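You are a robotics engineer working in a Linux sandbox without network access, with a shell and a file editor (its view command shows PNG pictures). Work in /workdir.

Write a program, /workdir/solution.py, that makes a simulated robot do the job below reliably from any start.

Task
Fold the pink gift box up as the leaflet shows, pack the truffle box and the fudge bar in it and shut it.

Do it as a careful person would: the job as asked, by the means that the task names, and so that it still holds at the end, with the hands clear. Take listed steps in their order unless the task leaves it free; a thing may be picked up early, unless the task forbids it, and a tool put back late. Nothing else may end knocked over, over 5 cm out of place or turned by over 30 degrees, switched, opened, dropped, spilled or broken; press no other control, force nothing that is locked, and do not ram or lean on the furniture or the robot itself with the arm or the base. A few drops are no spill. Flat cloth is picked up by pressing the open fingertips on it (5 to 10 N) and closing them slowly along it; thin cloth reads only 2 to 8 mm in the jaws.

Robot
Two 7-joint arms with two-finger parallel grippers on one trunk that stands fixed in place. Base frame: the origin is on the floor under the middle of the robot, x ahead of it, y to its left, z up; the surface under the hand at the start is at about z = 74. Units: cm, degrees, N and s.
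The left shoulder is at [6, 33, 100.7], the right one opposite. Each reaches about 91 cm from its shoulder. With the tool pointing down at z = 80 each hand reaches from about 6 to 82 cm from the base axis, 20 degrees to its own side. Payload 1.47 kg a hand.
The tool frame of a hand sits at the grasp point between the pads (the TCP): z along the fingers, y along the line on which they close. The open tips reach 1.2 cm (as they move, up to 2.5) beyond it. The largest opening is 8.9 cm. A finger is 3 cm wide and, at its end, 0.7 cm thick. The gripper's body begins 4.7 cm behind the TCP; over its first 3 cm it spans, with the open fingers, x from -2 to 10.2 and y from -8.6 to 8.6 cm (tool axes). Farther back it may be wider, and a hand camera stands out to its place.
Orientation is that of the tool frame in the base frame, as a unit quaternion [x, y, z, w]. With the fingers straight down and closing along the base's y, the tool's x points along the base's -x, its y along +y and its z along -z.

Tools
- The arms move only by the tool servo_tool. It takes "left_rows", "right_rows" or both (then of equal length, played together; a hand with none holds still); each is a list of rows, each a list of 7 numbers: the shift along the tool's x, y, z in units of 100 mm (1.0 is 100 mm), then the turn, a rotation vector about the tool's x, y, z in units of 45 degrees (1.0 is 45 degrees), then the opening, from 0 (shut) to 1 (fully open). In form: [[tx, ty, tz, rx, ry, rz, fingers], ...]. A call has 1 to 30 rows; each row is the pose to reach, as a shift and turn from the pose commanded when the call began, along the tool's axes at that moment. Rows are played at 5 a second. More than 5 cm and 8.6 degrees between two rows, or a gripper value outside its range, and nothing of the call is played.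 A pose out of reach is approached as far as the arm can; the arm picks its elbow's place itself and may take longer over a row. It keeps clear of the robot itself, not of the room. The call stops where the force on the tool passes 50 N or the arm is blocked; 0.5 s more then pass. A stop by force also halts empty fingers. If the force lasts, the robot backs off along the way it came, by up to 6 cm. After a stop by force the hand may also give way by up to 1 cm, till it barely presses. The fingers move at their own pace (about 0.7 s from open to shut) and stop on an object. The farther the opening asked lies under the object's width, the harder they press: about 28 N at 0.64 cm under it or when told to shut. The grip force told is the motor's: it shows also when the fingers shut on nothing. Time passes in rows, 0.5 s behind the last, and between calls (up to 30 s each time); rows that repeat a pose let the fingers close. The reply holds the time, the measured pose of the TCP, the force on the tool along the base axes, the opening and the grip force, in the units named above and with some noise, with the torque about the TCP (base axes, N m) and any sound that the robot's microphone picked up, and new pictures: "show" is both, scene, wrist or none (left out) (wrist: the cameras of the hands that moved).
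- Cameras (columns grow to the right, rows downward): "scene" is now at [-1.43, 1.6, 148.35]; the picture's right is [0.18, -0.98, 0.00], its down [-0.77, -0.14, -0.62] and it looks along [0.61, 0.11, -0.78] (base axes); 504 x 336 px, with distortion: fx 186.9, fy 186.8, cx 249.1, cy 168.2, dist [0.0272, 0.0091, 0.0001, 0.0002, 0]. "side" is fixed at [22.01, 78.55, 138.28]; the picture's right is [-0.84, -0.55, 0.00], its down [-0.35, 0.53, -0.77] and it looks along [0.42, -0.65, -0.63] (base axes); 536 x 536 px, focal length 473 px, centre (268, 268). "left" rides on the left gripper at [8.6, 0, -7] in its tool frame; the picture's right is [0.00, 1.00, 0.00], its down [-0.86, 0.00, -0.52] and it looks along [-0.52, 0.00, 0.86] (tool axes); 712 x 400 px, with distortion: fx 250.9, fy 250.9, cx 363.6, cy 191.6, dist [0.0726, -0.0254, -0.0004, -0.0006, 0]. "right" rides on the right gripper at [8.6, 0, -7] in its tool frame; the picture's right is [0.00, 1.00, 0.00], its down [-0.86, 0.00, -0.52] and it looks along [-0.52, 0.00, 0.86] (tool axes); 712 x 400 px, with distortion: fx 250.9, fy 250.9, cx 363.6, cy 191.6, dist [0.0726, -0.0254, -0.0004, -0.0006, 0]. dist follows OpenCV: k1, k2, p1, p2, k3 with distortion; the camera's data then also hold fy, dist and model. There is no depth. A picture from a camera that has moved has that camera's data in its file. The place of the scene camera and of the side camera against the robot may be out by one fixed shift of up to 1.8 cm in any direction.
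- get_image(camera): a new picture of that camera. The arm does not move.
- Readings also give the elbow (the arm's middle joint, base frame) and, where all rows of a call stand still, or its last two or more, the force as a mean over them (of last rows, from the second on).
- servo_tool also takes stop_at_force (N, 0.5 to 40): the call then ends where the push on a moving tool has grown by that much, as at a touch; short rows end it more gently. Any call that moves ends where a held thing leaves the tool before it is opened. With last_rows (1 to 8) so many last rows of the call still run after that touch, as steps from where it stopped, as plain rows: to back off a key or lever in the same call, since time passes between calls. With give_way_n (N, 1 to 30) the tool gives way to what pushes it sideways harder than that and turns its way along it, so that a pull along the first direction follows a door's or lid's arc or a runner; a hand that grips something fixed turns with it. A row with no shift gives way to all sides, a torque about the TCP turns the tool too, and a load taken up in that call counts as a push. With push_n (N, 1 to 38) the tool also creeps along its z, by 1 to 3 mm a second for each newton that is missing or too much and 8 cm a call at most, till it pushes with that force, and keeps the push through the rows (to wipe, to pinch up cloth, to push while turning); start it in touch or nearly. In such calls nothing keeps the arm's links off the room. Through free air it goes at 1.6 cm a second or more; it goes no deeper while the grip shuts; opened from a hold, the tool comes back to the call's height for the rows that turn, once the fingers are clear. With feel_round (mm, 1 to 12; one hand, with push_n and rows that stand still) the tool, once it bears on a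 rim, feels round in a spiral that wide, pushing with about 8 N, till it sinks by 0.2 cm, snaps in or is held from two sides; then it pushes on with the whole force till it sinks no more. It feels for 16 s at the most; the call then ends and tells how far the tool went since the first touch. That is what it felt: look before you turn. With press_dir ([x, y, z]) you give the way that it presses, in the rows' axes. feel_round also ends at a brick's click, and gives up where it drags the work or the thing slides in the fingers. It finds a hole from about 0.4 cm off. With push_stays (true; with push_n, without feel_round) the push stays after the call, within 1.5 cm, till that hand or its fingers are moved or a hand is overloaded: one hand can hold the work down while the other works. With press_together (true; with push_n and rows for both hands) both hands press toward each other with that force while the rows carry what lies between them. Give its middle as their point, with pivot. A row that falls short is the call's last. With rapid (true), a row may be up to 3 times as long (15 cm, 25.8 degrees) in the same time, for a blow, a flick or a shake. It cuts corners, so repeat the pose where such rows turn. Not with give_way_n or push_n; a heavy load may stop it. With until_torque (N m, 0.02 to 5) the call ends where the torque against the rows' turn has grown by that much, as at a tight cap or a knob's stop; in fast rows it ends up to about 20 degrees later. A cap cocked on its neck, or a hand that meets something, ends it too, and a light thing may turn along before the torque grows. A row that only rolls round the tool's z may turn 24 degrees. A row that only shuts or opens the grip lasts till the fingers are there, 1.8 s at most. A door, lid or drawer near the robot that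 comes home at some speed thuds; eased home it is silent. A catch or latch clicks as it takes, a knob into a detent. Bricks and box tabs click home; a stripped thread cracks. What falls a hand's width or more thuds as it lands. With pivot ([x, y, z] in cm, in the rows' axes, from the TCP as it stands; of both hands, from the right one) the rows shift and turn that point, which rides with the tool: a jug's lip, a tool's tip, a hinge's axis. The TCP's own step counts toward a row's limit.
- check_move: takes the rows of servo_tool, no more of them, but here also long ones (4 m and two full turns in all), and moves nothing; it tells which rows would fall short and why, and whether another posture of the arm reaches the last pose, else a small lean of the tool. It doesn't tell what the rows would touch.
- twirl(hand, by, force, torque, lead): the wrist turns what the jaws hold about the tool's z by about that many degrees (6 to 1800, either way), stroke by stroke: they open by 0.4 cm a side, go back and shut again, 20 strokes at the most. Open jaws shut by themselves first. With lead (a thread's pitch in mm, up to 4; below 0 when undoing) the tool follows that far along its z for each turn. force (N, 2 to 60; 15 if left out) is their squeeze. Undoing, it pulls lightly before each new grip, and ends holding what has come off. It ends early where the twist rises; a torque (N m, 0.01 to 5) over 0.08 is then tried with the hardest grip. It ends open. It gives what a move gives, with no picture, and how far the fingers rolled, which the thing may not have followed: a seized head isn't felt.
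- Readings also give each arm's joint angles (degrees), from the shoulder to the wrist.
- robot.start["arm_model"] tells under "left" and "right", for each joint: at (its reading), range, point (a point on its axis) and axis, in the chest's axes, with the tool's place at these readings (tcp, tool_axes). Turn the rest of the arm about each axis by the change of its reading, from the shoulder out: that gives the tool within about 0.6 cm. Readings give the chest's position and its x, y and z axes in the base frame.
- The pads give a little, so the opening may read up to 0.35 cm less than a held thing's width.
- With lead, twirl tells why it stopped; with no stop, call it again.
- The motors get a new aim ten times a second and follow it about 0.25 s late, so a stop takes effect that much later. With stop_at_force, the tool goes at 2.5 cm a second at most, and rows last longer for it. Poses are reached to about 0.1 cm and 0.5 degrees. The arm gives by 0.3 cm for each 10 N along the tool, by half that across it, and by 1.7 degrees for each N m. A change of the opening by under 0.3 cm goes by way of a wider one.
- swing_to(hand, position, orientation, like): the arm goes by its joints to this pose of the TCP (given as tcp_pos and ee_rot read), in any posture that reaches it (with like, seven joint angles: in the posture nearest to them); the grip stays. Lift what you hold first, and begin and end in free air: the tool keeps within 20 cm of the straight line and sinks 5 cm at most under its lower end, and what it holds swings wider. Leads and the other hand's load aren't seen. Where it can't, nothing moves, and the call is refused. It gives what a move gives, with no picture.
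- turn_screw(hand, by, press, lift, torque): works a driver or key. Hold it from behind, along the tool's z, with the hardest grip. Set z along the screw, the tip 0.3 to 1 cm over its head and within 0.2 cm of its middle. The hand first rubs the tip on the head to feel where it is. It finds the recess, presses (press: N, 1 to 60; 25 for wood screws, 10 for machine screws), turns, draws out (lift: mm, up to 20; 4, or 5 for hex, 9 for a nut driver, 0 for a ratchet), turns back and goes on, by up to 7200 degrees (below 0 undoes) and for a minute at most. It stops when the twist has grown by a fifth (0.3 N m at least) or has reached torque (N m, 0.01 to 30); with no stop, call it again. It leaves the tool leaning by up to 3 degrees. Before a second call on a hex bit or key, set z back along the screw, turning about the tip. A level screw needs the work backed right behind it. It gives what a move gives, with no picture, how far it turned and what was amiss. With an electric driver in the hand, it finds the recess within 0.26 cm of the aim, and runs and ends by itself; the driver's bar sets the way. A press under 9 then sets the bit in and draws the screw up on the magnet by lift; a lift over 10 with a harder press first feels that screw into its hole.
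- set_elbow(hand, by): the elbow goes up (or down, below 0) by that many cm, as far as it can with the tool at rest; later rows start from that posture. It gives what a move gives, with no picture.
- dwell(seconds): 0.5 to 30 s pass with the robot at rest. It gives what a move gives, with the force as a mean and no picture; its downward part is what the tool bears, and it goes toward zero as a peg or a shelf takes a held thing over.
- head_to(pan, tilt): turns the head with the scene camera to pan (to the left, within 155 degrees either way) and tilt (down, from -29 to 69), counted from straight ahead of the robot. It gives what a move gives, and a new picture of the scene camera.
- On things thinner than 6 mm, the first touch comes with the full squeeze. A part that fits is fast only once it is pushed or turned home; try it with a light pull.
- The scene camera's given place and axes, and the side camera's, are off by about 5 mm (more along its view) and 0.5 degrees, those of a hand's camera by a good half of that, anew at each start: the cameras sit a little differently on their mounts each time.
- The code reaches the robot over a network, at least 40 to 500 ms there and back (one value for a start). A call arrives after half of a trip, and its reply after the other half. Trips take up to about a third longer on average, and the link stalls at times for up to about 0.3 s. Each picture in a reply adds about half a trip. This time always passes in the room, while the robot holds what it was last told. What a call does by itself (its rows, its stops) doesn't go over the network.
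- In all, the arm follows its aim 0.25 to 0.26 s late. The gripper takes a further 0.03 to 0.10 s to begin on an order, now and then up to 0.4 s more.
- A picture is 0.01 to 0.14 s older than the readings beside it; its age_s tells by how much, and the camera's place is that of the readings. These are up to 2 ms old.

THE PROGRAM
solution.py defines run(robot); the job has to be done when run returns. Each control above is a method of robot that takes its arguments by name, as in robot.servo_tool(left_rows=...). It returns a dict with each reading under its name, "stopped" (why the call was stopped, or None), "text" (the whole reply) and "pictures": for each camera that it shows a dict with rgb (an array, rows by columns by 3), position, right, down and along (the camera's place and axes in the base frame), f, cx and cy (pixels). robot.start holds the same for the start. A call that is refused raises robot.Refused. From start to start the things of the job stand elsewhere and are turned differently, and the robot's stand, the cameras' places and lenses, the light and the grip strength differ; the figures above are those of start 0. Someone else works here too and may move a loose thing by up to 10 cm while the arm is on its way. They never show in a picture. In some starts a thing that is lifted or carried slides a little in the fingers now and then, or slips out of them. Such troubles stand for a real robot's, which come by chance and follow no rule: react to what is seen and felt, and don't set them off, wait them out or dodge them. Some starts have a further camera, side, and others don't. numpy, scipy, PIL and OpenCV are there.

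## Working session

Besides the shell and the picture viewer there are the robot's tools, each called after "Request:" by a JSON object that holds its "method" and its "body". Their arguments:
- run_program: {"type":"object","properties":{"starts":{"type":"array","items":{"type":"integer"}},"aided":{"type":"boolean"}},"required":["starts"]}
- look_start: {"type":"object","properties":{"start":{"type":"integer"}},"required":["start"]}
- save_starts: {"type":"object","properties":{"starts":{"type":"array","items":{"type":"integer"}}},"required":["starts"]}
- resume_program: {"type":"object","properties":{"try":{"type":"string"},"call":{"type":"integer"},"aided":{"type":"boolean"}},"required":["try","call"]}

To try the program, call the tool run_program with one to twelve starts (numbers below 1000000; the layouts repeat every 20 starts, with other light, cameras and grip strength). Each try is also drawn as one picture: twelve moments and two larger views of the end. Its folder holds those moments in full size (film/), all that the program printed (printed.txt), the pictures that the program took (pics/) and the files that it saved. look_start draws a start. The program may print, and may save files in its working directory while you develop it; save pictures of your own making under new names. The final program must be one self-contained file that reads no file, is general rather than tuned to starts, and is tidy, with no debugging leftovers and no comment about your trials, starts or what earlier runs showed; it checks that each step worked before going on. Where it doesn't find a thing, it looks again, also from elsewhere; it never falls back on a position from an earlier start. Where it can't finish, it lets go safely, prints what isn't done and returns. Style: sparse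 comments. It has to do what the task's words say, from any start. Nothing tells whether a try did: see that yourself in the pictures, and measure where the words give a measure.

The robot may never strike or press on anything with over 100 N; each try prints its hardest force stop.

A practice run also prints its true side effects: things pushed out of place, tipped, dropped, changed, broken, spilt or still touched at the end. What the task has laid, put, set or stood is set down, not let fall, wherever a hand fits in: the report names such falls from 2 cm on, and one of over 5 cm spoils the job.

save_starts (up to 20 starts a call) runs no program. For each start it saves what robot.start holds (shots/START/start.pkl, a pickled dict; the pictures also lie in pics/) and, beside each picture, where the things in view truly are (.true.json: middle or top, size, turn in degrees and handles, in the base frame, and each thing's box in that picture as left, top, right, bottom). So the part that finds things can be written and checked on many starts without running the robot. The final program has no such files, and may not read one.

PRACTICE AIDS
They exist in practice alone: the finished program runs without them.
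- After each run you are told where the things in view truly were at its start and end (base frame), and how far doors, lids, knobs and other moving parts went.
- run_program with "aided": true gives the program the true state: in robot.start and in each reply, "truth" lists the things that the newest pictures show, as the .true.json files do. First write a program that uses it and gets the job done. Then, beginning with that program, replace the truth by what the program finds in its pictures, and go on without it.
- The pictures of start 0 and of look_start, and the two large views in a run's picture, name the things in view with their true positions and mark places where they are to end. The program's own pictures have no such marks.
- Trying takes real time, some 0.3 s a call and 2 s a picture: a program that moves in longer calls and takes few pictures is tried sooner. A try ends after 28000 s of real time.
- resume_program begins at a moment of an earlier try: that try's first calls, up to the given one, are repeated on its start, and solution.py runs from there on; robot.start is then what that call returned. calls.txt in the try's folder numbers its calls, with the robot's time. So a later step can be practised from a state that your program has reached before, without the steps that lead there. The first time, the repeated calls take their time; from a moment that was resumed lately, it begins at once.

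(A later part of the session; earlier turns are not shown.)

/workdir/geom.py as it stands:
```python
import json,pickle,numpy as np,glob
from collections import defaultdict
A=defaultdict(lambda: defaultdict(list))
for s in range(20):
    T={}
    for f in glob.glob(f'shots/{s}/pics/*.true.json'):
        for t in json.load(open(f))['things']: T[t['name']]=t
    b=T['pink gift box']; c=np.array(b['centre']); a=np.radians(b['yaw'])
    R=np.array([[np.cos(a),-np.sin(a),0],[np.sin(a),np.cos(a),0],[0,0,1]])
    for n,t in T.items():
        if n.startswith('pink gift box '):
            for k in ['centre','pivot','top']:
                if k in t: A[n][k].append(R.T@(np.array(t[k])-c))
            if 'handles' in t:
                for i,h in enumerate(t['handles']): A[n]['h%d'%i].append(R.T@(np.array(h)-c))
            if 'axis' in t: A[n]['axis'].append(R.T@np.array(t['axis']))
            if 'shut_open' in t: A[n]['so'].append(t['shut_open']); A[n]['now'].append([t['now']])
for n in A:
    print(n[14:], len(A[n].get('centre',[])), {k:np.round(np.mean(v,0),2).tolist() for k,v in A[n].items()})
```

```bash
cd /workdir/dev; ls -la; cat build.sh; wc -l *.py; cat base.py kin.py motion.py
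```

```text
total 196
drwxr-xr-x 2 agent agent 4096 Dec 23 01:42 .
drwxr-xr-x 8 agent agent 4096 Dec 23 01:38 ..
-rw-r--r-- 1 agent agent 3991 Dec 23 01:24 aid.py
-rw-r--r-- 1 agent agent 2086 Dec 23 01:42 base.py
-rw-r--r-- 1 agent agent  519 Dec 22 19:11 box.py
-rwxr-xr-x 1 agent agent  127 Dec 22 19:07 build.sh
-rw-r--r-- 1 agent agent 3810 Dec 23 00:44 clear.py
-rw-r--r-- 1 agent agent 1043 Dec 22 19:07 e1.py
-rw-r--r-- 1 agent agent  312 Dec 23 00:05 e10.py
-rw-r--r-- 1 agent agent  923 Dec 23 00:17 e11.py
-rw-r--r-- 1 agent agent 1657 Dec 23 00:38 e12.py
-rw-r--r-- 1 agent agent 2916 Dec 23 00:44 e13.py
-rw-r--r-- 1 agent agent 4239 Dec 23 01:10 e14.py
-rw-r--r-- 1 agent agent 2887 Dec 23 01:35 e15.py
-rw-r--r-- 1 agent agent 1752 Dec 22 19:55 e2.py
-rw-r--r-- 1 agent agent 1557 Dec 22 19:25 e3.py
-rw-r--r-- 1 agent agent 2226 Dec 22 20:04 e4.py
-rw-r--r-- 1 agent agent 3344 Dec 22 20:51 e5.py
-rw-r--r-- 1 agent agent 2740 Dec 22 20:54 e6.py
-rw-r--r-- 1 agent agent  689 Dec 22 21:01 e7.py
-rw-r--r-- 1 agent agent  585 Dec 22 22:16 e8.py
-rw-r--r-- 1 agent agent 1749 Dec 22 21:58 e9.py
-rw-r--r-- 1 agent agent 9178 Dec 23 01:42 eyes.py
-rw-r--r-- 1 agent agent 5125 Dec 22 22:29 geom.py
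-rw-r--r-- 1 agent agent  997 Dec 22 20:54 hold.py
-rw-r--r-- 1 agent agent 2378 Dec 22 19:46 kin.py
-rwxr-xr-x 1 agent agent  164 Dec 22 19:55 lg
-rw-r--r-- 1 agent agent 2319 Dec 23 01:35 lid.py
-rw-r--r-- 1 agent agent 4783 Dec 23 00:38 motion.py
-rw-r--r-- 1 agent agent 2279 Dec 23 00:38 pack.py
-rw-r--r-- 1 agent agent  890 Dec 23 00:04 pic.py
-rw-r--r-- 1 agent agent 7117 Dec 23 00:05 sides.py
-rw-r--r-- 1 agent agent 1034 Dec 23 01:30 t1.py
-rw-r--r-- 1 agent agent  678 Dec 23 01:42 t2.py
-rw-r--r-- 1 agent agent  735 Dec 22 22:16 table.py
-rw-r--r-- 1 agent agent 1194 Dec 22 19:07 tools.py
-rw-r--r-- 1 agent agent  876 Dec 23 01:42 vt.py
-rw-r--r-- 1 agent agent 5261 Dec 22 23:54 walls.py
-rw-r--r-- 1 agent agent 4805 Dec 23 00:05 work.py
#!/bin/bash
cd /workdir/dev; cat "$@" > ../solution.py; python3 -c "import ast;ast.parse(open('/workdir/solution.py').read())"
  102 aid.py
   61 base.py
   19 box.py
   67 clear.py
   28 e1.py
   13 e10.py
   27 e11.py
   47 e12.py
   60 e13.py
  100 e14.py
   64 e15.py
   36 e2.py
   34 e3.py
   47 e4.py
   70 e5.py
   59 e6.py
   20 e7.py
   19 e8.py
   40 e9.py
  185 eyes.py
  130 geom.py
   29 hold.py
   49 kin.py
   54 lid.py
  114 motion.py
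   52 pack.py
   17 pic.py
  154 sides.py
   16 t1.py
    9 t2.py
   20 table.py
   25 tools.py
   14 vt.py
  115 walls.py
   99 work.py
 1995 total
import re
from itertools import product
import numpy as np
import cv2
from scipy.spatial.transform import Rotation as Rot

HANDS = ("left", "right")
MAX_OPEN = 8.9
UP = np.array([0.0, 0.0, 1.0])


def unit(v):
    v = np.asarray(v, float)
    return v / np.linalg.norm(v)


def rot(axis, deg):
    return cv2.Rodrigues(unit(axis) * np.radians(deg))[0]


def frame(z, x=None, y=None):
    z = unit(z)
    if x is not None:
        x = unit(np.asarray(x, float) - z * np.dot(x, z))
        return np.column_stack([x, np.cross(z, x), z])
    y = unit(np.asarray(y, float) - z * np.dot(y, z))
    return np.column_stack([np.cross(y, z), y, z])


def angle_between(Ra, Rb):
    return np.degrees(np.linalg.norm(Rot.from_matrix(Ra.T @ Rb).as_rotvec()))


class Camera:
    def __init__(self, pic):
        self.rgb = pic.get("rgb")
        self.pos = np.array(pic["position"], float)
        self.R = np.column_stack([pic["right"], pic["down"], pic["along"]]).astype(float)
        self.K = np.array([[pic["f"], 0, pic["cx"]], [0, pic.get("fy", pic["f"]), pic["cy"]], [0, 0, 1.0]])
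        self.dist = np.array(pic.get("dist", np.zeros(5)), float)

    def project(self, pts):
        q = (np.asarray(pts, float) - self.pos) @ self.R
        depth = q[..., 2]
        x, y = q[..., 0] / np.maximum(depth, 1e-3), q[..., 1] / np.maximum(depth, 1e-3)
        r2 = np.minimum(x * x + y * y, 3.2)
        k1, k2, p1, p2, k3 = self.dist
        g = 1 + r2 * (k1 + r2 * (k2 + r2 * k3))
        xd = x * g + 2 * p1 * x * y + p2 * (r2 + 2 * x * x)
        yd = y * g + p1 * (r2 + 2 * y * y) + 2 * p2 * x * y
        uv = np.stack([self.K[0, 0] * xd + self.K[0, 2], self.K[1, 1] * yd + self.K[1, 2]], -1)
        return np.where(depth[..., None] > 1.0, uv, -1e4)

    def rays(self, uv):
        uv = np.asarray(uv, float).reshape(-1, 1, 2)
        n = cv2.undistortPoints(uv, self.K, self.dist).reshape(-1, 2)
        return np.column_stack([n, np.ones(len(n))]) @ self.R.T

    def on_plane(self, uv, z):
        d = self.rays(uv)
        return self.pos + d * ((z - self.pos[2]) / d[:, 2])[:, None]


POSTURE = np.array([0, 0.3, 1.0, 0, 0.3, 0, 0])


class Chain:
    def __init__(self, start, hand):
        m = start["arm_model"][hand]
        o, C = np.array(start["chest position"], float), np.array(start["chest axes"], float).T
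        self.q0 = np.radians(m["at"])
        self.lo, self.hi = np.radians(m["range"]).T
        self.points = o + np.array(m["point"]) @ C.T
        self.axes = np.array([unit(a) for a in m["axis"]]) @ C.T
        self.tcp = o + C @ np.array(m["tcp"])
        self.tool = Rot.from_matrix(C @ np.array(m["tool_axes"]).T).as_matrix()
        self.shoulder = self.points[0]

    def forward(self, q):
        turns = Rot.from_rotvec(self.axes * (q - self.q0)[:, None]).as_matrix()
        R, t = np.eye(3), np.zeros(3)
        points, axes = np.empty((7, 3)), np.empty((7, 3))
        for i in range(7):
            points[i], axes[i] = R @ self.points[i] + t, R @ self.axes[i]
            R = R @ turns[i]
            t = points[i] - R @ self.points[i]
        p = R @ self.tcp + t
        return p, R @ self.tool, np.vstack([np.cross(axes, p - points).T, axes.T]), points

    def solve(self, pose, q, steps=40):
        q = np.array(q, float)
        mid, half = (self.lo + self.hi) / 2, (self.hi - self.lo) / 2
        scale = np.array([1, 1, 1, 20, 20, 20.0])
        for _ in range(steps):
            p, R, J, _ = self.forward(q)
            err = np.r_[pose.p - p, Rot.from_matrix(pose.R @ R.T).as_rotvec()] * scale
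            J = J * scale[:, None]
            inverse = J.T @ np.linalg.inv(J @ J.T + 0.5 * np.eye(6))
            slope = POSTURE * q + 3 * ((q - mid) / half) ** 9 / half
            step = inverse @ (err * min(1.0, 12 / max(np.linalg.norm(err), 1e-9))) - 0.25 * (slope - np.linalg.pinv(J) @ (J @ slope))
            q = np.clip(q + np.clip(step, -0.4, 0.4), self.lo, self.hi)
        p, R, _, _ = self.forward(q)
        miss = np.linalg.norm(pose.p - p) + angle_between(R, pose.R) / 3
        return q, miss, float(POSTURE @ q ** 2 / 2 + 0.3 * np.sum(((q - mid) / half) ** 10))

    def posture(self, pose):
        d = pose.p - 25 * pose.R[:, 2] - self.shoulder
        first = np.arctan2(d[1], d[0]) * np.sign(self.axes[0][2])
        found = [self.solve(pose, np.r_[first, np.radians([25, 0, 110, 0, 50, roll])]) for roll in (-110, 0, 110)]
        return min(found, key=lambda f: 10 * max(f[1] - 0.1, 0) + f[2])


class Stop(Exception):
    pass


class Pose:
    def __init__(self, p, R, w):
        self.p, self.R, self.w = np.array(p, float), np.array(R, float), float(w)

    def but(self, p=None, R=None, w=None):
        return Pose(self.p if p is None else p, self.R if R is None else R, self.w if w is None else w)

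    def moved(self, d):
        return self.but(p=self.p + np.asarray(d, float))

    def towards(self, other, s):
        turn = Rot.from_matrix(self.R.T @ other.R).as_rotvec()
        return Pose(self.p + s * (other.p - self.p), self.R @ Rot.from_rotvec(s * turn).as_matrix(),
                    self.w + s * (other.w - self.w))


class Arms:
    def __init__(self, robot):
        self.robot = robot
        self.last = robot.start
        self.chain = {h: Chain(with_model(robot.start), h) for h in HANDS}
        self.aim = {}
        for h in HANDS:
            self.aim[h] = self.pose(h)

    def pose(self, h):
        r = self.last
        return Pose(r[h + "_tcp_pos"], Rot.from_quat(r[h + "_ee_rot"]).as_matrix(), r[h + "_gripper_width"])

    def force(self, h):
        return np.array(self.last[h + "_wrist_force"], float)

    def mean_force(self, h):
        return np.array(self.last.get(h + "_mean force", self.force(h)), float)

    def joints(self, h):
        return np.array(self.last[h + "_joint angles"], float)

    def resync(self, h):
        self.aim[h] = self.pose(h).but(w=self.aim[h].w)

    def rows(self, h, poses):
        a = self.aim[h]
        return [[*map(float, a.R.T @ (q.p - a.p) / 10),
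                 *map(float, np.degrees(Rot.from_matrix(a.R.T @ q.R).as_rotvec()) / 45),
                 float(np.clip(q.w / MAX_OPEN, 0, 1))] for q in poses]

    def densify(self, paths, cm, deg):
        n = max(len(v) for v in paths.values())
        paths = {h: list(v) + [v[-1]] * (n - len(v)) for h, v in paths.items()}
        out = {h: [] for h in paths}
        prev = {h: self.aim[h] for h in paths}
        for i in range(n):
            steps = max(max(np.linalg.norm(v[i].p - prev[h].p) / cm, angle_between(prev[h].R, v[i].R) / deg)
                        for h, v in paths.items())
            steps = max(1, int(np.ceil(steps - 1e-6)))
            for h, v in paths.items():
                out[h] += [prev[h].towards(v[i], (k + 1) / steps) for k in range(steps)]
                prev[h] = v[i]
        return out

    def go(self, paths, cm=4.5, deg=8.0, carrying=False, **options):
        """Follow the paths; False where the move was stopped or fell short."""
        dense = self.densify({h: [v] if isinstance(v, Pose) else v for h, v in paths.items()}, cm, deg)
        while len(next(iter(dense.values()))):
            n = min(30, len(next(iter(dense.values()))))
            while n > 1 and any(angle_between(self.aim[h].R, q.R) > 150 for h, v in dense.items() for q in v[:n]):
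                n -= 1
            self.last = self.robot.servo_tool(**{h + "_rows": self.rows(h, v[:n]) for h, v in dense.items()}, **options)
            self.aim.update({h: v[n - 1] for h, v in dense.items()})
            self.trace(dense, 0, n)
            stopped = self.last["stopped"] or ""
            short = [h for h in dense if h + " hand out of reach" in self.last["text"]
                     and np.linalg.norm(self.pose(h).p - self.aim[h].p) + angle_between(self.pose(h).R, self.aim[h].R) / 4 > 1.2]
            for h in dense if stopped else short:
                self.resync(h)
            row = re.search(r"row (\d+)", stopped)
            if "held thing left" in stopped and row and not carrying:
                n = int(row.group(1))
                dense = self.densify({h: v[n:] or v[-1:] for h, v in dense.items()}, cm, deg)
            elif stopped or short:
                return False
            else:
                dense = {h: v[n:] for h, v in dense.items()}
        return True

    def swing(self, h, pose):
        q, miss, cost = self.chain[h].posture(pose)
        if miss > 0.3 or cost > 0.5:
            log("   posture", h, np.round(np.degrees(q)), round(miss, 2), round(cost, 2))
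        try:
            self.last = self.robot.swing_to(hand=h, position=pose.p.tolist(), orientation=Rot.from_matrix(pose.R).as_quat().tolist(),
                                            like=np.degrees(q).tolist())
            self.aim[h] = pose.but(w=self.aim[h].w)
            if self.last["stopped"]:
                log("   swing stopped", self.last["stopped"])
                self.resync(h)
        except self.robot.Refused as e:
            raise Stop(f"swing refused {h} {e}")
        self.go({h: [pose] * 2})

    def trace(self, dense, i, j):
        pass

    def look(self, name):
        r = self.robot.get_image(camera=name)
        self.last_pic = r
        return Camera(r["pictures"][name])
```

```bash
cd /workdir/dev; cat geom.py work.py eyes.py
```

```text
# The blank in its own frame: u along the box, v toward the lid, z up from the table.
CARD = 0.3
HALF_U, HALF_V, WALL = 10.83, 6.65, 6.3
EAR_U, ROLL_U, SIDE_END, TAB_END = 10.49, 17.13, 23.9, 24.1
LID_V, LID_U, TUCK_V, TUCK_END = 12.96, 9.68, 25.88, 31.5
SIGN = {"left": -1, "right": 1}


def make_panels():
    """name: (parent, a point on its crease, the way it points when flat, outline)"""
    def rect(u0, u1, v0, v1):
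        return [(u0, v0), (u1, v0), (u1, v1), (u0, v1)]

    def both(half):
        return half + [(-u, v) for u, v in half[::-1]]

    panels = {
        "base": (None, None, None, rect(-HALF_U, HALF_U, -HALF_V, HALF_V)),
        "front": ("base", (0, -HALF_V), (0, -1), both([(EAR_U, -HALF_V), (EAR_U, -LID_V), (1, -LID_V), (0.7, -12.25), (0.05, -11.96)])),
        "back": ("base", (0, HALF_V), (0, 1), rect(-EAR_U, EAR_U, HALF_V, LID_V)),
        "lid": ("back", (0, LID_V), (0, 1), rect(-LID_U, LID_U, LID_V, TUCK_V)),
        "tuck": ("lid", (0, TUCK_V), (0, 1), both([(9.2, TUCK_V), (9.2, 29.3), (8.9, 30.4), (8.1, 31.2), (7, TUCK_END)])),
    }
    ear = [(EAR_U, 6.85), (16.8, 6.85), (16.8, 11.1), (14.2, 12.5), (EAR_U, 12.7)]
    wing = [(LID_U, 13.05), (11, 13.4), (12.5, 14.8), (14, 17), (15, 18.7), (15, 23.2), (LID_U, 25.1)]
    for side, s in SIGN.items():
        parts = {"outer": ("base", HALF_U, 0, rect(HALF_U, ROLL_U, -6.75, 6.75)),
                 "top": (side + " outer", ROLL_U, 0, rect(ROLL_U, 17.8, -6.35, 6.35)),
                 "inner": (side + " top", 17.8, 0, [(17.8, -6.35), (SIDE_END, -6.1), (SIDE_END, 6.1), (17.8, 6.35)]),
                 "front ear": ("front", EAR_U, -HALF_V, [(u, -v) for u, v in ear]),
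                 "back ear": ("back", EAR_U, HALF_V, ear),
                 "wing": ("lid", LID_U, LID_V, wing)}
        for name, (parent, u0, v0, outline) in parts.items():
            panels[side + " " + name] = (parent, (s * u0, v0), (s, 0), [(s * u, v) for u, v in outline])
    return panels


PANELS = make_panels()


def flat(uv, z=CARD / 2):
    uv = np.asarray(uv, float)
    return np.concatenate([uv, np.full(uv.shape[:-1] + (1,), z)], -1)


class Crease:
    def __init__(self, o, out, inward):
        self.o, self.out, self.inward = o, out, inward
        self.axis = np.cross(out, inward)

    def along(self, deg):
        return self.out * np.cos(np.radians(deg)) + self.inward * np.sin(np.radians(deg))

    def at(self, deg, r):
        return self.o + r * self.along(deg)


class Box:
    def __init__(self, x, y, z, yaw, angles=None):
        self.o, self.yaw, self.R = np.array([x, y, z], float), float(yaw), rot(UP, yaw)
        self.angles = dict(angles or {})

    def at(self, p):
        return self.o + np.asarray(p, float) @ self.R.T

    def local(self, p):
        return (np.asarray(p, float) - self.o) @ self.R

    def folded(self, **angles):
        return Box(*self.o, self.yaw, {**self.angles, **angles})

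    def placing(self, name):
        """Rotation and shift that take the flat panel to where it is, in the box's frame."""
        parent, point, out, _ = PANELS[name]
        if parent is None:
            return np.eye(3), np.zeros(3)
        R, t = self.placing(parent)
        turn = rot(np.cross(flat(out, 0), UP), self.angles.get(name, 0.0))
        return R @ turn, t + R @ (flat(point) - turn @ flat(point))

    def crease(self, name, through=None):
        parent, point, out, _ = PANELS[name]
        R, t = self.placing(parent)
        return Crease(R @ flat(point if through is None else through) + t, R @ flat(out, 0), R @ UP)

    def pose(self, local):
        return Pose(self.at(local.p), self.R @ local.R, local.w)


PAD_HALF, PAD_THICK = 1.5, 0.7


def reach(w):
    return float(np.interp(w, [0, 2, 4, 6, 7.5, 8.9], [2.55, 2.53, 2.42, 2.1, 1.75, 1.25]))


def leaning(toward, deg, roll=0.0):
    """Tool pointing down with the hand leaning toward a side, the camera on its upper side."""
    t = unit([toward[0], toward[1], 0])
    return rot(np.cross(UP, t), deg) @ frame(-UP, x=-t) @ rot(UP, roll)


def finger_at(point, R, w=0.0, x=0.0, y=0.0, up=0.0):
    """Pose that puts a point of the fingers, counted from the middle of their ends, at a place."""
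    return Pose(np.asarray(point, float) - R @ [x, y, reach(w) - up], R, w)


def finger_corners(w):
    ends = [(x * PAD_HALF, y * (w / 2 + PAD_THICK), 0.0) for x in (-1, 1) for y in (-1, 1)]
    return np.array(ends + [(x * 1.1, y * (w / 2 + 1.35), -1.0) for x in (-1, 1) for y in (-1, 1)])


def touching(point, normal, R, w=0.0):
    """Pose in which the fingers touch a plane at a point, pressing along its normal."""
    corners = finger_corners(w) @ R.T
    lead = corners @ normal
    weight = np.exp((lead - lead.max()) / 0.25)
    contact = weight @ corners / weight.sum()
    return finger_at(np.asarray(point, float) - contact - normal * (lead.max() - contact @ normal), R, w)


def pushing(crease, deg, r, R, w=0.0):
    normal = crease.along(deg + 90)
    return touching(crease.at(deg, r) - normal * CARD / 2, normal, R, w)


def steps(a, b, most=8.0):
    return np.linspace(a, b, int(np.ceil(abs(b - a) / most)) + 1)


JOINT_GIVE = np.array([3e-6, 2e-5, 8e-6, 8e-6, 5e-5, 3e-5, 5e-5])
OTHER = {"left": "right", "right": "left"}
SCOOP_OPEN = 4.5


class Job:
    def __init__(self, robot):
        self.arms = Arms(robot)
        self.box = None

    def move(self, hand, path, **options):
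        path = [path] if isinstance(path, Pose) else path
        if not self.arms.go({hand: [self.box.pose(q) for q in path]}, **options):
            raise Stop(f"the {hand} hand was held up")

    def here(self, hand):
        aim = self.arms.aim[hand]
        return Pose(self.box.local(aim.p), self.box.R.T @ aim.R, aim.w)

    def hover(self, hand, pose, back=6.0, up=5.0):
        self.move(hand, pose.moved(up * UP - back * pose.R[:, 2]), cm=4.8, deg=8.4)

    def lookout(self, hand):
        """A pose on the hand's own side, clear of the box, from which its camera sees the box."""
        side = [0, -SIGN[hand]]
        return Pose(self.box.o + [-4, 26 * side[1], 22], leaning(side, 52), MAX_OPEN)

    def park(self, hand, back=6.0, up=5.0):
        arms, goal = self.arms, self.lookout(hand)
        q = arms.aim[hand]
        q = q.moved(-back * q.R[:, 2])
        end = goal if angle_between(q.R, goal.R) < 65 else goal.but(R=q.R)
        if not arms.go({hand: [q, q.moved(up * UP), end, end]}, cm=4.8, deg=8.4):
            raise Stop(f"the {hand} hand was held up")
        if end is not goal or np.abs(np.degrees(arms.chain[hand].posture(goal)[0]) - arms.joints(hand)).max() > 35:
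            log("   reposture", hand, np.round(arms.joints(hand)))
            arms.swing(hand, goal)

    def give(self, hand):
        J = self.arms.chain[hand].forward(np.radians(self.arms.joints(hand)))[2][:3]
        return (J * JOINT_GIVE) @ J.T

    def press(self, hands, force):
        """Bear straight down, making up for the way the arms give."""
        arms, want = self.arms, force * UP
        felt = {h: np.zeros(3) for h in hands}
        for _ in range(4):
            arms.go({h: [arms.aim[h].moved(-0.85 * self.give(h) @ (want - felt[h]))] * 5 for h in hands})
            felt = {h: arms.mean_force(h) for h in hands}
            if all(abs(f[2] - force) < 0.15 * force + 0.5 and np.linalg.norm(f[:2]) < 0.1 * force + 0.7 for f in felt.values()):
                break
        log("press", {h: np.round(f, 1).tolist() for h, f in felt.items()})

    def hold_down(self, hand, pose, force=18.0):
        self.move(hand, [pose.moved([0, 0, 1.5]), pose.moved([0, 0, 0.4]), pose, pose])
        self.rest = self.arms.aim[hand]
        self.press([hand], force)

    def let_up(self, hand):
        self.arms.go({hand: [self.rest, self.rest, self.rest.moved([0, 0, 0.5]), self.rest.moved([0, 0, 2])]})


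def standing(u, v, R):
    """Closed fingers with their lowest edge on the flat card at (u, v)."""
    return finger_at([u, v, CARD], R, x=-PAD_HALF)


def ramp(crease, deg, length, pitch, depth, over=0.0, roll=0.0, yaw=0.0, finger=0, gap=SCOOP_OPEN):
    """The fingers' narrow side against a flap's free edge, reaching past it by depth."""
    R = leaning(crease.out, 0)
    y = R[:, 1]
    R = rot(np.cross(UP, crease.out), pitch) @ rot(np.cross(crease.out, y), yaw) @ rot(np.cross(y, UP), roll) @ R
    side = finger * (gap / 2 + PAD_THICK)
    edge = crease.at(deg, length - over) - crease.along(deg + 90) * CARD / 2
    return finger_at(edge + side * y, R, gap, x=PAD_HALF, y=side, up=depth)


def scoop(crease, length, top, lift=1.1, over=0.5, gap=SCOOP_OPEN):
    """One finger lifts the edge by friction, the other gets below it and takes it up like a ramp."""
    def deg(height):
        return np.degrees(np.arcsin(height / length))

    clear = 0.12
    roll = np.degrees(np.arcsin((lift - clear) / (gap + 2 * PAD_THICK)))
    path = [ramp(crease, 0, length, -1.5, -clear, o, -1.5, 4, 1, gap) for o in (-1.0, -0.3, 0, over / 2, over)]
    path += [ramp(crease, deg(s * (lift - clear)), length, -1.5, -clear, over, s * (roll + 1.5) - 1.5, 4, 1, gap) for s in (0.35, 0.7, 1)]
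    path += [ramp(crease, deg(lift - clear), length, 0, -clear, over, roll, 0, 1, gap)]
    path += [ramp(crease, deg(lift), length, 0, lift - clear, over, roll, -4, -1, gap)]
    for s in (0.2, 0.4, 0.6, 0.8, 1):
        path.append(ramp(crease, deg(lift + 2.2 * s), length, 35 * s, lift - clear, over * (1 - 0.4 * s), roll * (1 - s), -4, -1, gap))
    for a in steps(deg(lift + 2.2), 55, min(6.0, 100 / length))[1:]:
        s = (a - deg(lift + 2.2)) / (55 - deg(lift + 2.2))
        path.append(ramp(crease, a, length, 35, lift - clear + 0.6 * s, 0.6 * over * (1 - s), 0, -4 * (1 - s), -1, gap))
    R = leaning(crease.out, 35)
    for a in steps(55, top, min(8.0, 140 / length))[1:]:
        path.append(finger_at(crease.at(a, length - lift - 0.5) - crease.along(a + 90) * CARD / 2, R, gap, x=PAD_HALF))
    return path


NAMES = list(PANELS)
MAP_CORNER, MAP_STEP = np.array([-25.0, -14.0]), 0.05


def carried_by(name):
    """The panel and all that hang on it."""
    return [name] + [n for child in NAMES if PANELS[child][0] == name for n in carried_by(child)]


def draw_blank():
    labels = np.full((930, 1000), -1, np.int16)
    for i, name in enumerate(NAMES):
        cv2.fillPoly(labels, [np.round((np.array(PANELS[name][3]) - MAP_CORNER) / MAP_STEP).astype(np.int32)], i)
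    return labels


LABELS = draw_blank()
MOVES = {name: np.isin(NAMES, carried_by(name)) for name in NAMES}


def label_at(uv):
    cell = np.clip(np.round((uv - MAP_CORNER) / MAP_STEP), 0, np.array(LABELS.shape[::-1]) - 1).astype(int)
    return LABELS[cell[..., 1], cell[..., 0]]


def sample_outlines():
    rows = []
    for i, name in enumerate(NAMES):
        shape = np.array(PANELS[name][3], float)
        for a, b in zip(shape, np.roll(shape, -1, 0)):
            n = int(round(np.linalg.norm(b - a) / 0.9))
            rows += [(i, *(a + (b - a) * (k + 0.5) / n), z, *unit(b - a), 0) for k in range(n) for z in (0, CARD)]
    rows = np.array(rows)
    return rows[:, 0].astype(int), rows[:, 1:4], rows[:, 4:]


EDGE_PANEL, EDGE_POINT, EDGE_WAY = sample_outlines()
FACE_POINT = flat([p for p in product(np.arange(-23, 24, 2.3), np.arange(-12, 31, 2.3)) if label_at(np.array(p)) >= 0])
FACE_PANEL = label_at(FACE_POINT[:, :2])


def placed(box):
    R, t = map(np.array, zip(*[box.placing(name) for name in NAMES]))
    return box.R @ R, box.at(t)


def first_hit(R, t, origin, rays):
    """How far each ray goes to the card, and whether it ends on a face rather than a cut edge."""
    o, d = np.einsum("pji,pj->pi", R, origin - t)[:, None], rays @ R
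    near = np.where(o[..., 2] > CARD / 2, CARD, 0.0)
    depths = []
    for z in (near, CARD / 2, CARD - near):
        s = (z - o[..., 2]) / np.where(np.abs(d[..., 2]) > 1e-6, d[..., 2], 1e-6)
        hit = label_at(o[..., :2] + s[..., None] * d[..., :2]) == np.arange(len(NAMES))[:, None]
        depths.append(np.where(hit & (s > 0), s, np.inf).min(0))
    depth = np.min(depths, 0)
    return depth, depths[0] < depth + 0.6


def sample(image, uv, border=0.0):
    flat_uv = np.asarray(uv, np.float32).reshape(-1, 2)
    padded = np.pad(flat_uv, ((0, -len(flat_uv) % 1000), (0, 0))).reshape(-1, 1000, 2)
    values = cv2.remap(image, padded, None, cv2.INTER_LINEAR, borderValue=border)
    return values.reshape(-1, *image.shape[2:])[:len(flat_uv)].reshape(*np.shape(uv)[:-1], *image.shape[2:])


class View(Camera):
    """A picture, with how pink and how wooden each pixel is."""

    def __init__(self, name, picture, mount):
        super().__init__(picture)
        self.name, self.told = name, (self.pos, self.R)
        self.set_mount(mount)
        light = np.log(cv2.GaussianBlur(self.rgb.astype(np.float32), (0, 0), 0.7) + 6)
        self.red, self.blue, self.bright = light[..., 0] - light[..., 1], light[..., 2] - light[..., 1], light[..., 1]
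        self.pink = np.clip(0.5 + (self.red + self.blue - 0.13) / 0.3, 0, 1)
        self.wood = np.clip((-self.blue - 0.17) / 0.1, 0, 1) * np.clip((self.red - 0.08) / 0.05, 0, 1) * (1 - self.pink)
        self.evidence = 1.25 * self.pink - 0.75 * self.wood - 0.25

    def set_mount(self, mount):
        pos, R = self.told
        self.pos, self.R = pos + R @ mount[:3], R @ cv2.Rodrigues(mount[3:])[0]

    def inside(self, uv, margin=3):
        return ((uv > margin) & (uv < np.array(self.rgb.shape[1::-1]) - 1 - margin)).all(-1)


def find_edges(view, R, t, span, panels=None):
    """Where the card should end in the picture, and how far from there it does (pixels along the normal)."""
    keep = np.ones(len(EDGE_PANEL), bool) if panels is None else panels[EDGE_PANEL]
    panel = EDGE_PANEL[keep]
    points = np.einsum("nij,nj->ni", R[panel], EDGE_POINT[keep]) + t[panel]
    ways = np.einsum("nij,nj->ni", R[panel], EDGE_WAY[keep])
    far = np.linalg.norm(points - view.pos, axis=1)
    rays = (points - view.pos) / far[:, None]
    across = np.cross(rays, ways)
    length = np.linalg.norm(across, axis=1)
    across /= length[:, None] + 1e-9
    uv, pixel = view.project(points), 1 / view.K[0, 0]
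    (depth_a, pink_a), (depth_b, pink_b) = [first_hit(R, t, view.pos, rays + s * 0.6 * pixel * across) for s in (-1, 1)]
    use = (pink_a != pink_b) & (np.minimum(depth_a, depth_b) > far - 1.0) & (length > 0.3) & view.inside(uv, 5)
    across *= np.where(pink_a, 1, -1)[:, None]
    panel, points, far, across, uv = panel[use], points[use], far[use], across[use], uv[use]
    step = view.project(points + (far * pixel)[:, None] * across) - uv
    offsets = np.arange(-span - 1.5, span + 1.6, 0.5)
    profile = sample(view.pink, uv[:, None] + offsets[:, None] * step[:, None], np.nan)
    drop = np.nan_to_num(profile[:, :-4] - profile[:, 4:])
    offsets = offsets[2:-2]
    best = 1 + (drop * np.exp(-0.5 * (offsets / span) ** 2))[:, 1:-1].argmax(1)
    left, peak, right = (drop[np.arange(len(best)), best + k] for k in (-1, 0, 1))
    found = offsets[best] + 0.5 * np.clip((right - left) / np.maximum(2 * (2 * peak - left - right), 1e-3), -1, 1)
    return panel, points, across / (far * pixel)[:, None], found, np.clip((peak - 0.2) / 0.4, 0, 1)


def fit(views, box, free, mounts=None, spans=(12, 9, 6, 4, 3, 2, 2)):
    """Move the box and the free creases (name: doubt in degrees) until the outlines meet the pictures.

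    With mounts, also the table's height and how the cameras sit."""
    cameras = list(mounts or ())
    doubt = np.array([3, 3, 0.5 if mounts else 1e-4, 5, *free.values()]
                     + [d for name in cameras for d in [0.3 if name in HANDS else 1.5] * 3 + [0.008] * 3], float)
    x = np.r_[box.o, box.yaw, [box.angles.get(name, 0.0) for name in free], [m for name in cameras for m in mounts[name]]]
    prior = np.r_[x[:4 + len(free)], np.zeros(6 * len(cameras))]
    for span in spans:
        R, t = placed(box)
        H, g = np.diag(doubt ** -2), (prior - x) / doubt ** 2
        for view in views:
            panel, points, normal, found, sure = find_edges(view, R, t, span)
            J = np.zeros((len(found), len(x)))
            J[:, :3], J[:, 3] = normal, np.radians(np.cross(points - box.o, normal)[:, 2])
            for k, name in enumerate(free):
                crease = box.crease(name)
                J[:, 4 + k] = MOVES[name][panel] * np.radians(np.cross(points - box.at(crease.o), normal) @ box.R @ crease.axis)
            if view.name in cameras:
                k = 4 + len(free) + 6 * cameras.index(view.name)
                J[:, k:k + 3], J[:, k + 3:k + 6] = -normal @ view.R, -np.cross(points - view.pos, normal) @ view.R
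            weight = sure / (1 + (found / (0.35 * span)) ** 2) / 2
            H, g = H + (J.T * weight) @ J, g + (J.T * weight) @ found
        x = x + np.linalg.solve(H, g)
        box = Box(*x[:4], {**box.angles, **dict(zip(free, x[4:]))})
        for k, name in enumerate(cameras):
            mounts[name] = x[4 + len(free) + 6 * k:][:6]
        for view in views:
            if view.name in cameras:
                view.set_mount(mounts[view.name])
    return box


def support(views, box, name="base"):
    """How many points of the outline of a panel and of those it carries are seen in place, and how many should be."""
    R, t = placed(box)
    edges = [find_edges(view, R, t, 2.5, MOVES[name]) for view in views]
    return sum((sure * (np.abs(found) < 1.8)).sum() for *_, found, sure in edges), sum(len(e[0]) for e in edges)


def search(views, box, reach_cm, reach_deg, step):
    """The place near by at which the box covers the most pink."""
    R, t = placed(box)
    points = np.einsum("nij,nj->ni", R[FACE_PANEL], FACE_POINT) + t[FACE_PANEL] - box.o
    shifts = np.arange(-reach_cm, reach_cm + 0.1, step)
    places = box.o + flat(list(product(shifts, shifts)), 0)
    turns = np.arange(-reach_deg, reach_deg + 0.1, 3 * step)
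    score = np.array([sum(sample(v.evidence, v.project(places[:, None] + points @ rot(UP, turn).T)).mean(1) for v in views) for turn in turns])
    i, j = np.unravel_index(score.argmax(), score.shape)
    return Box(*places[j], box.yaw + turns[i], box.angles)


def scan(views, box, name, low, high):
    """The angle of one crease that agrees best with the pictures."""
    grids = []
    for view in views:
        uv = np.stack(np.meshgrid(*[np.arange(3.0, n, 6) for n in view.rgb.shape[1::-1]]), -1).reshape(-1, 2)
        rays = view.rays(uv)
        near = np.linalg.norm(np.cross(rays, box.at(box.crease(name).o) - view.pos), axis=1) / np.linalg.norm(rays, axis=1) < 27
        grids.append((rays[near], sample(view.evidence, uv[near])))
    scores, angles = [], steps(low, high, 4)
    for angle in angles:
        trial = box.folded(**{name: angle})
        R, t = placed(trial)
        seen, expected = support(views, trial, name)
        covered = sum(evidence[np.isfinite(first_hit(R, t, v.pos, rays)[0])].sum() for v, (rays, evidence) in zip(views, grids))
        scores.append(covered + 1.5 * seen - 0.5 * expected - 0.03 * abs(angle - box.angles.get(name, 0)))
    return box.folded(**{name: angles[int(np.argmax(scores))]})
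```

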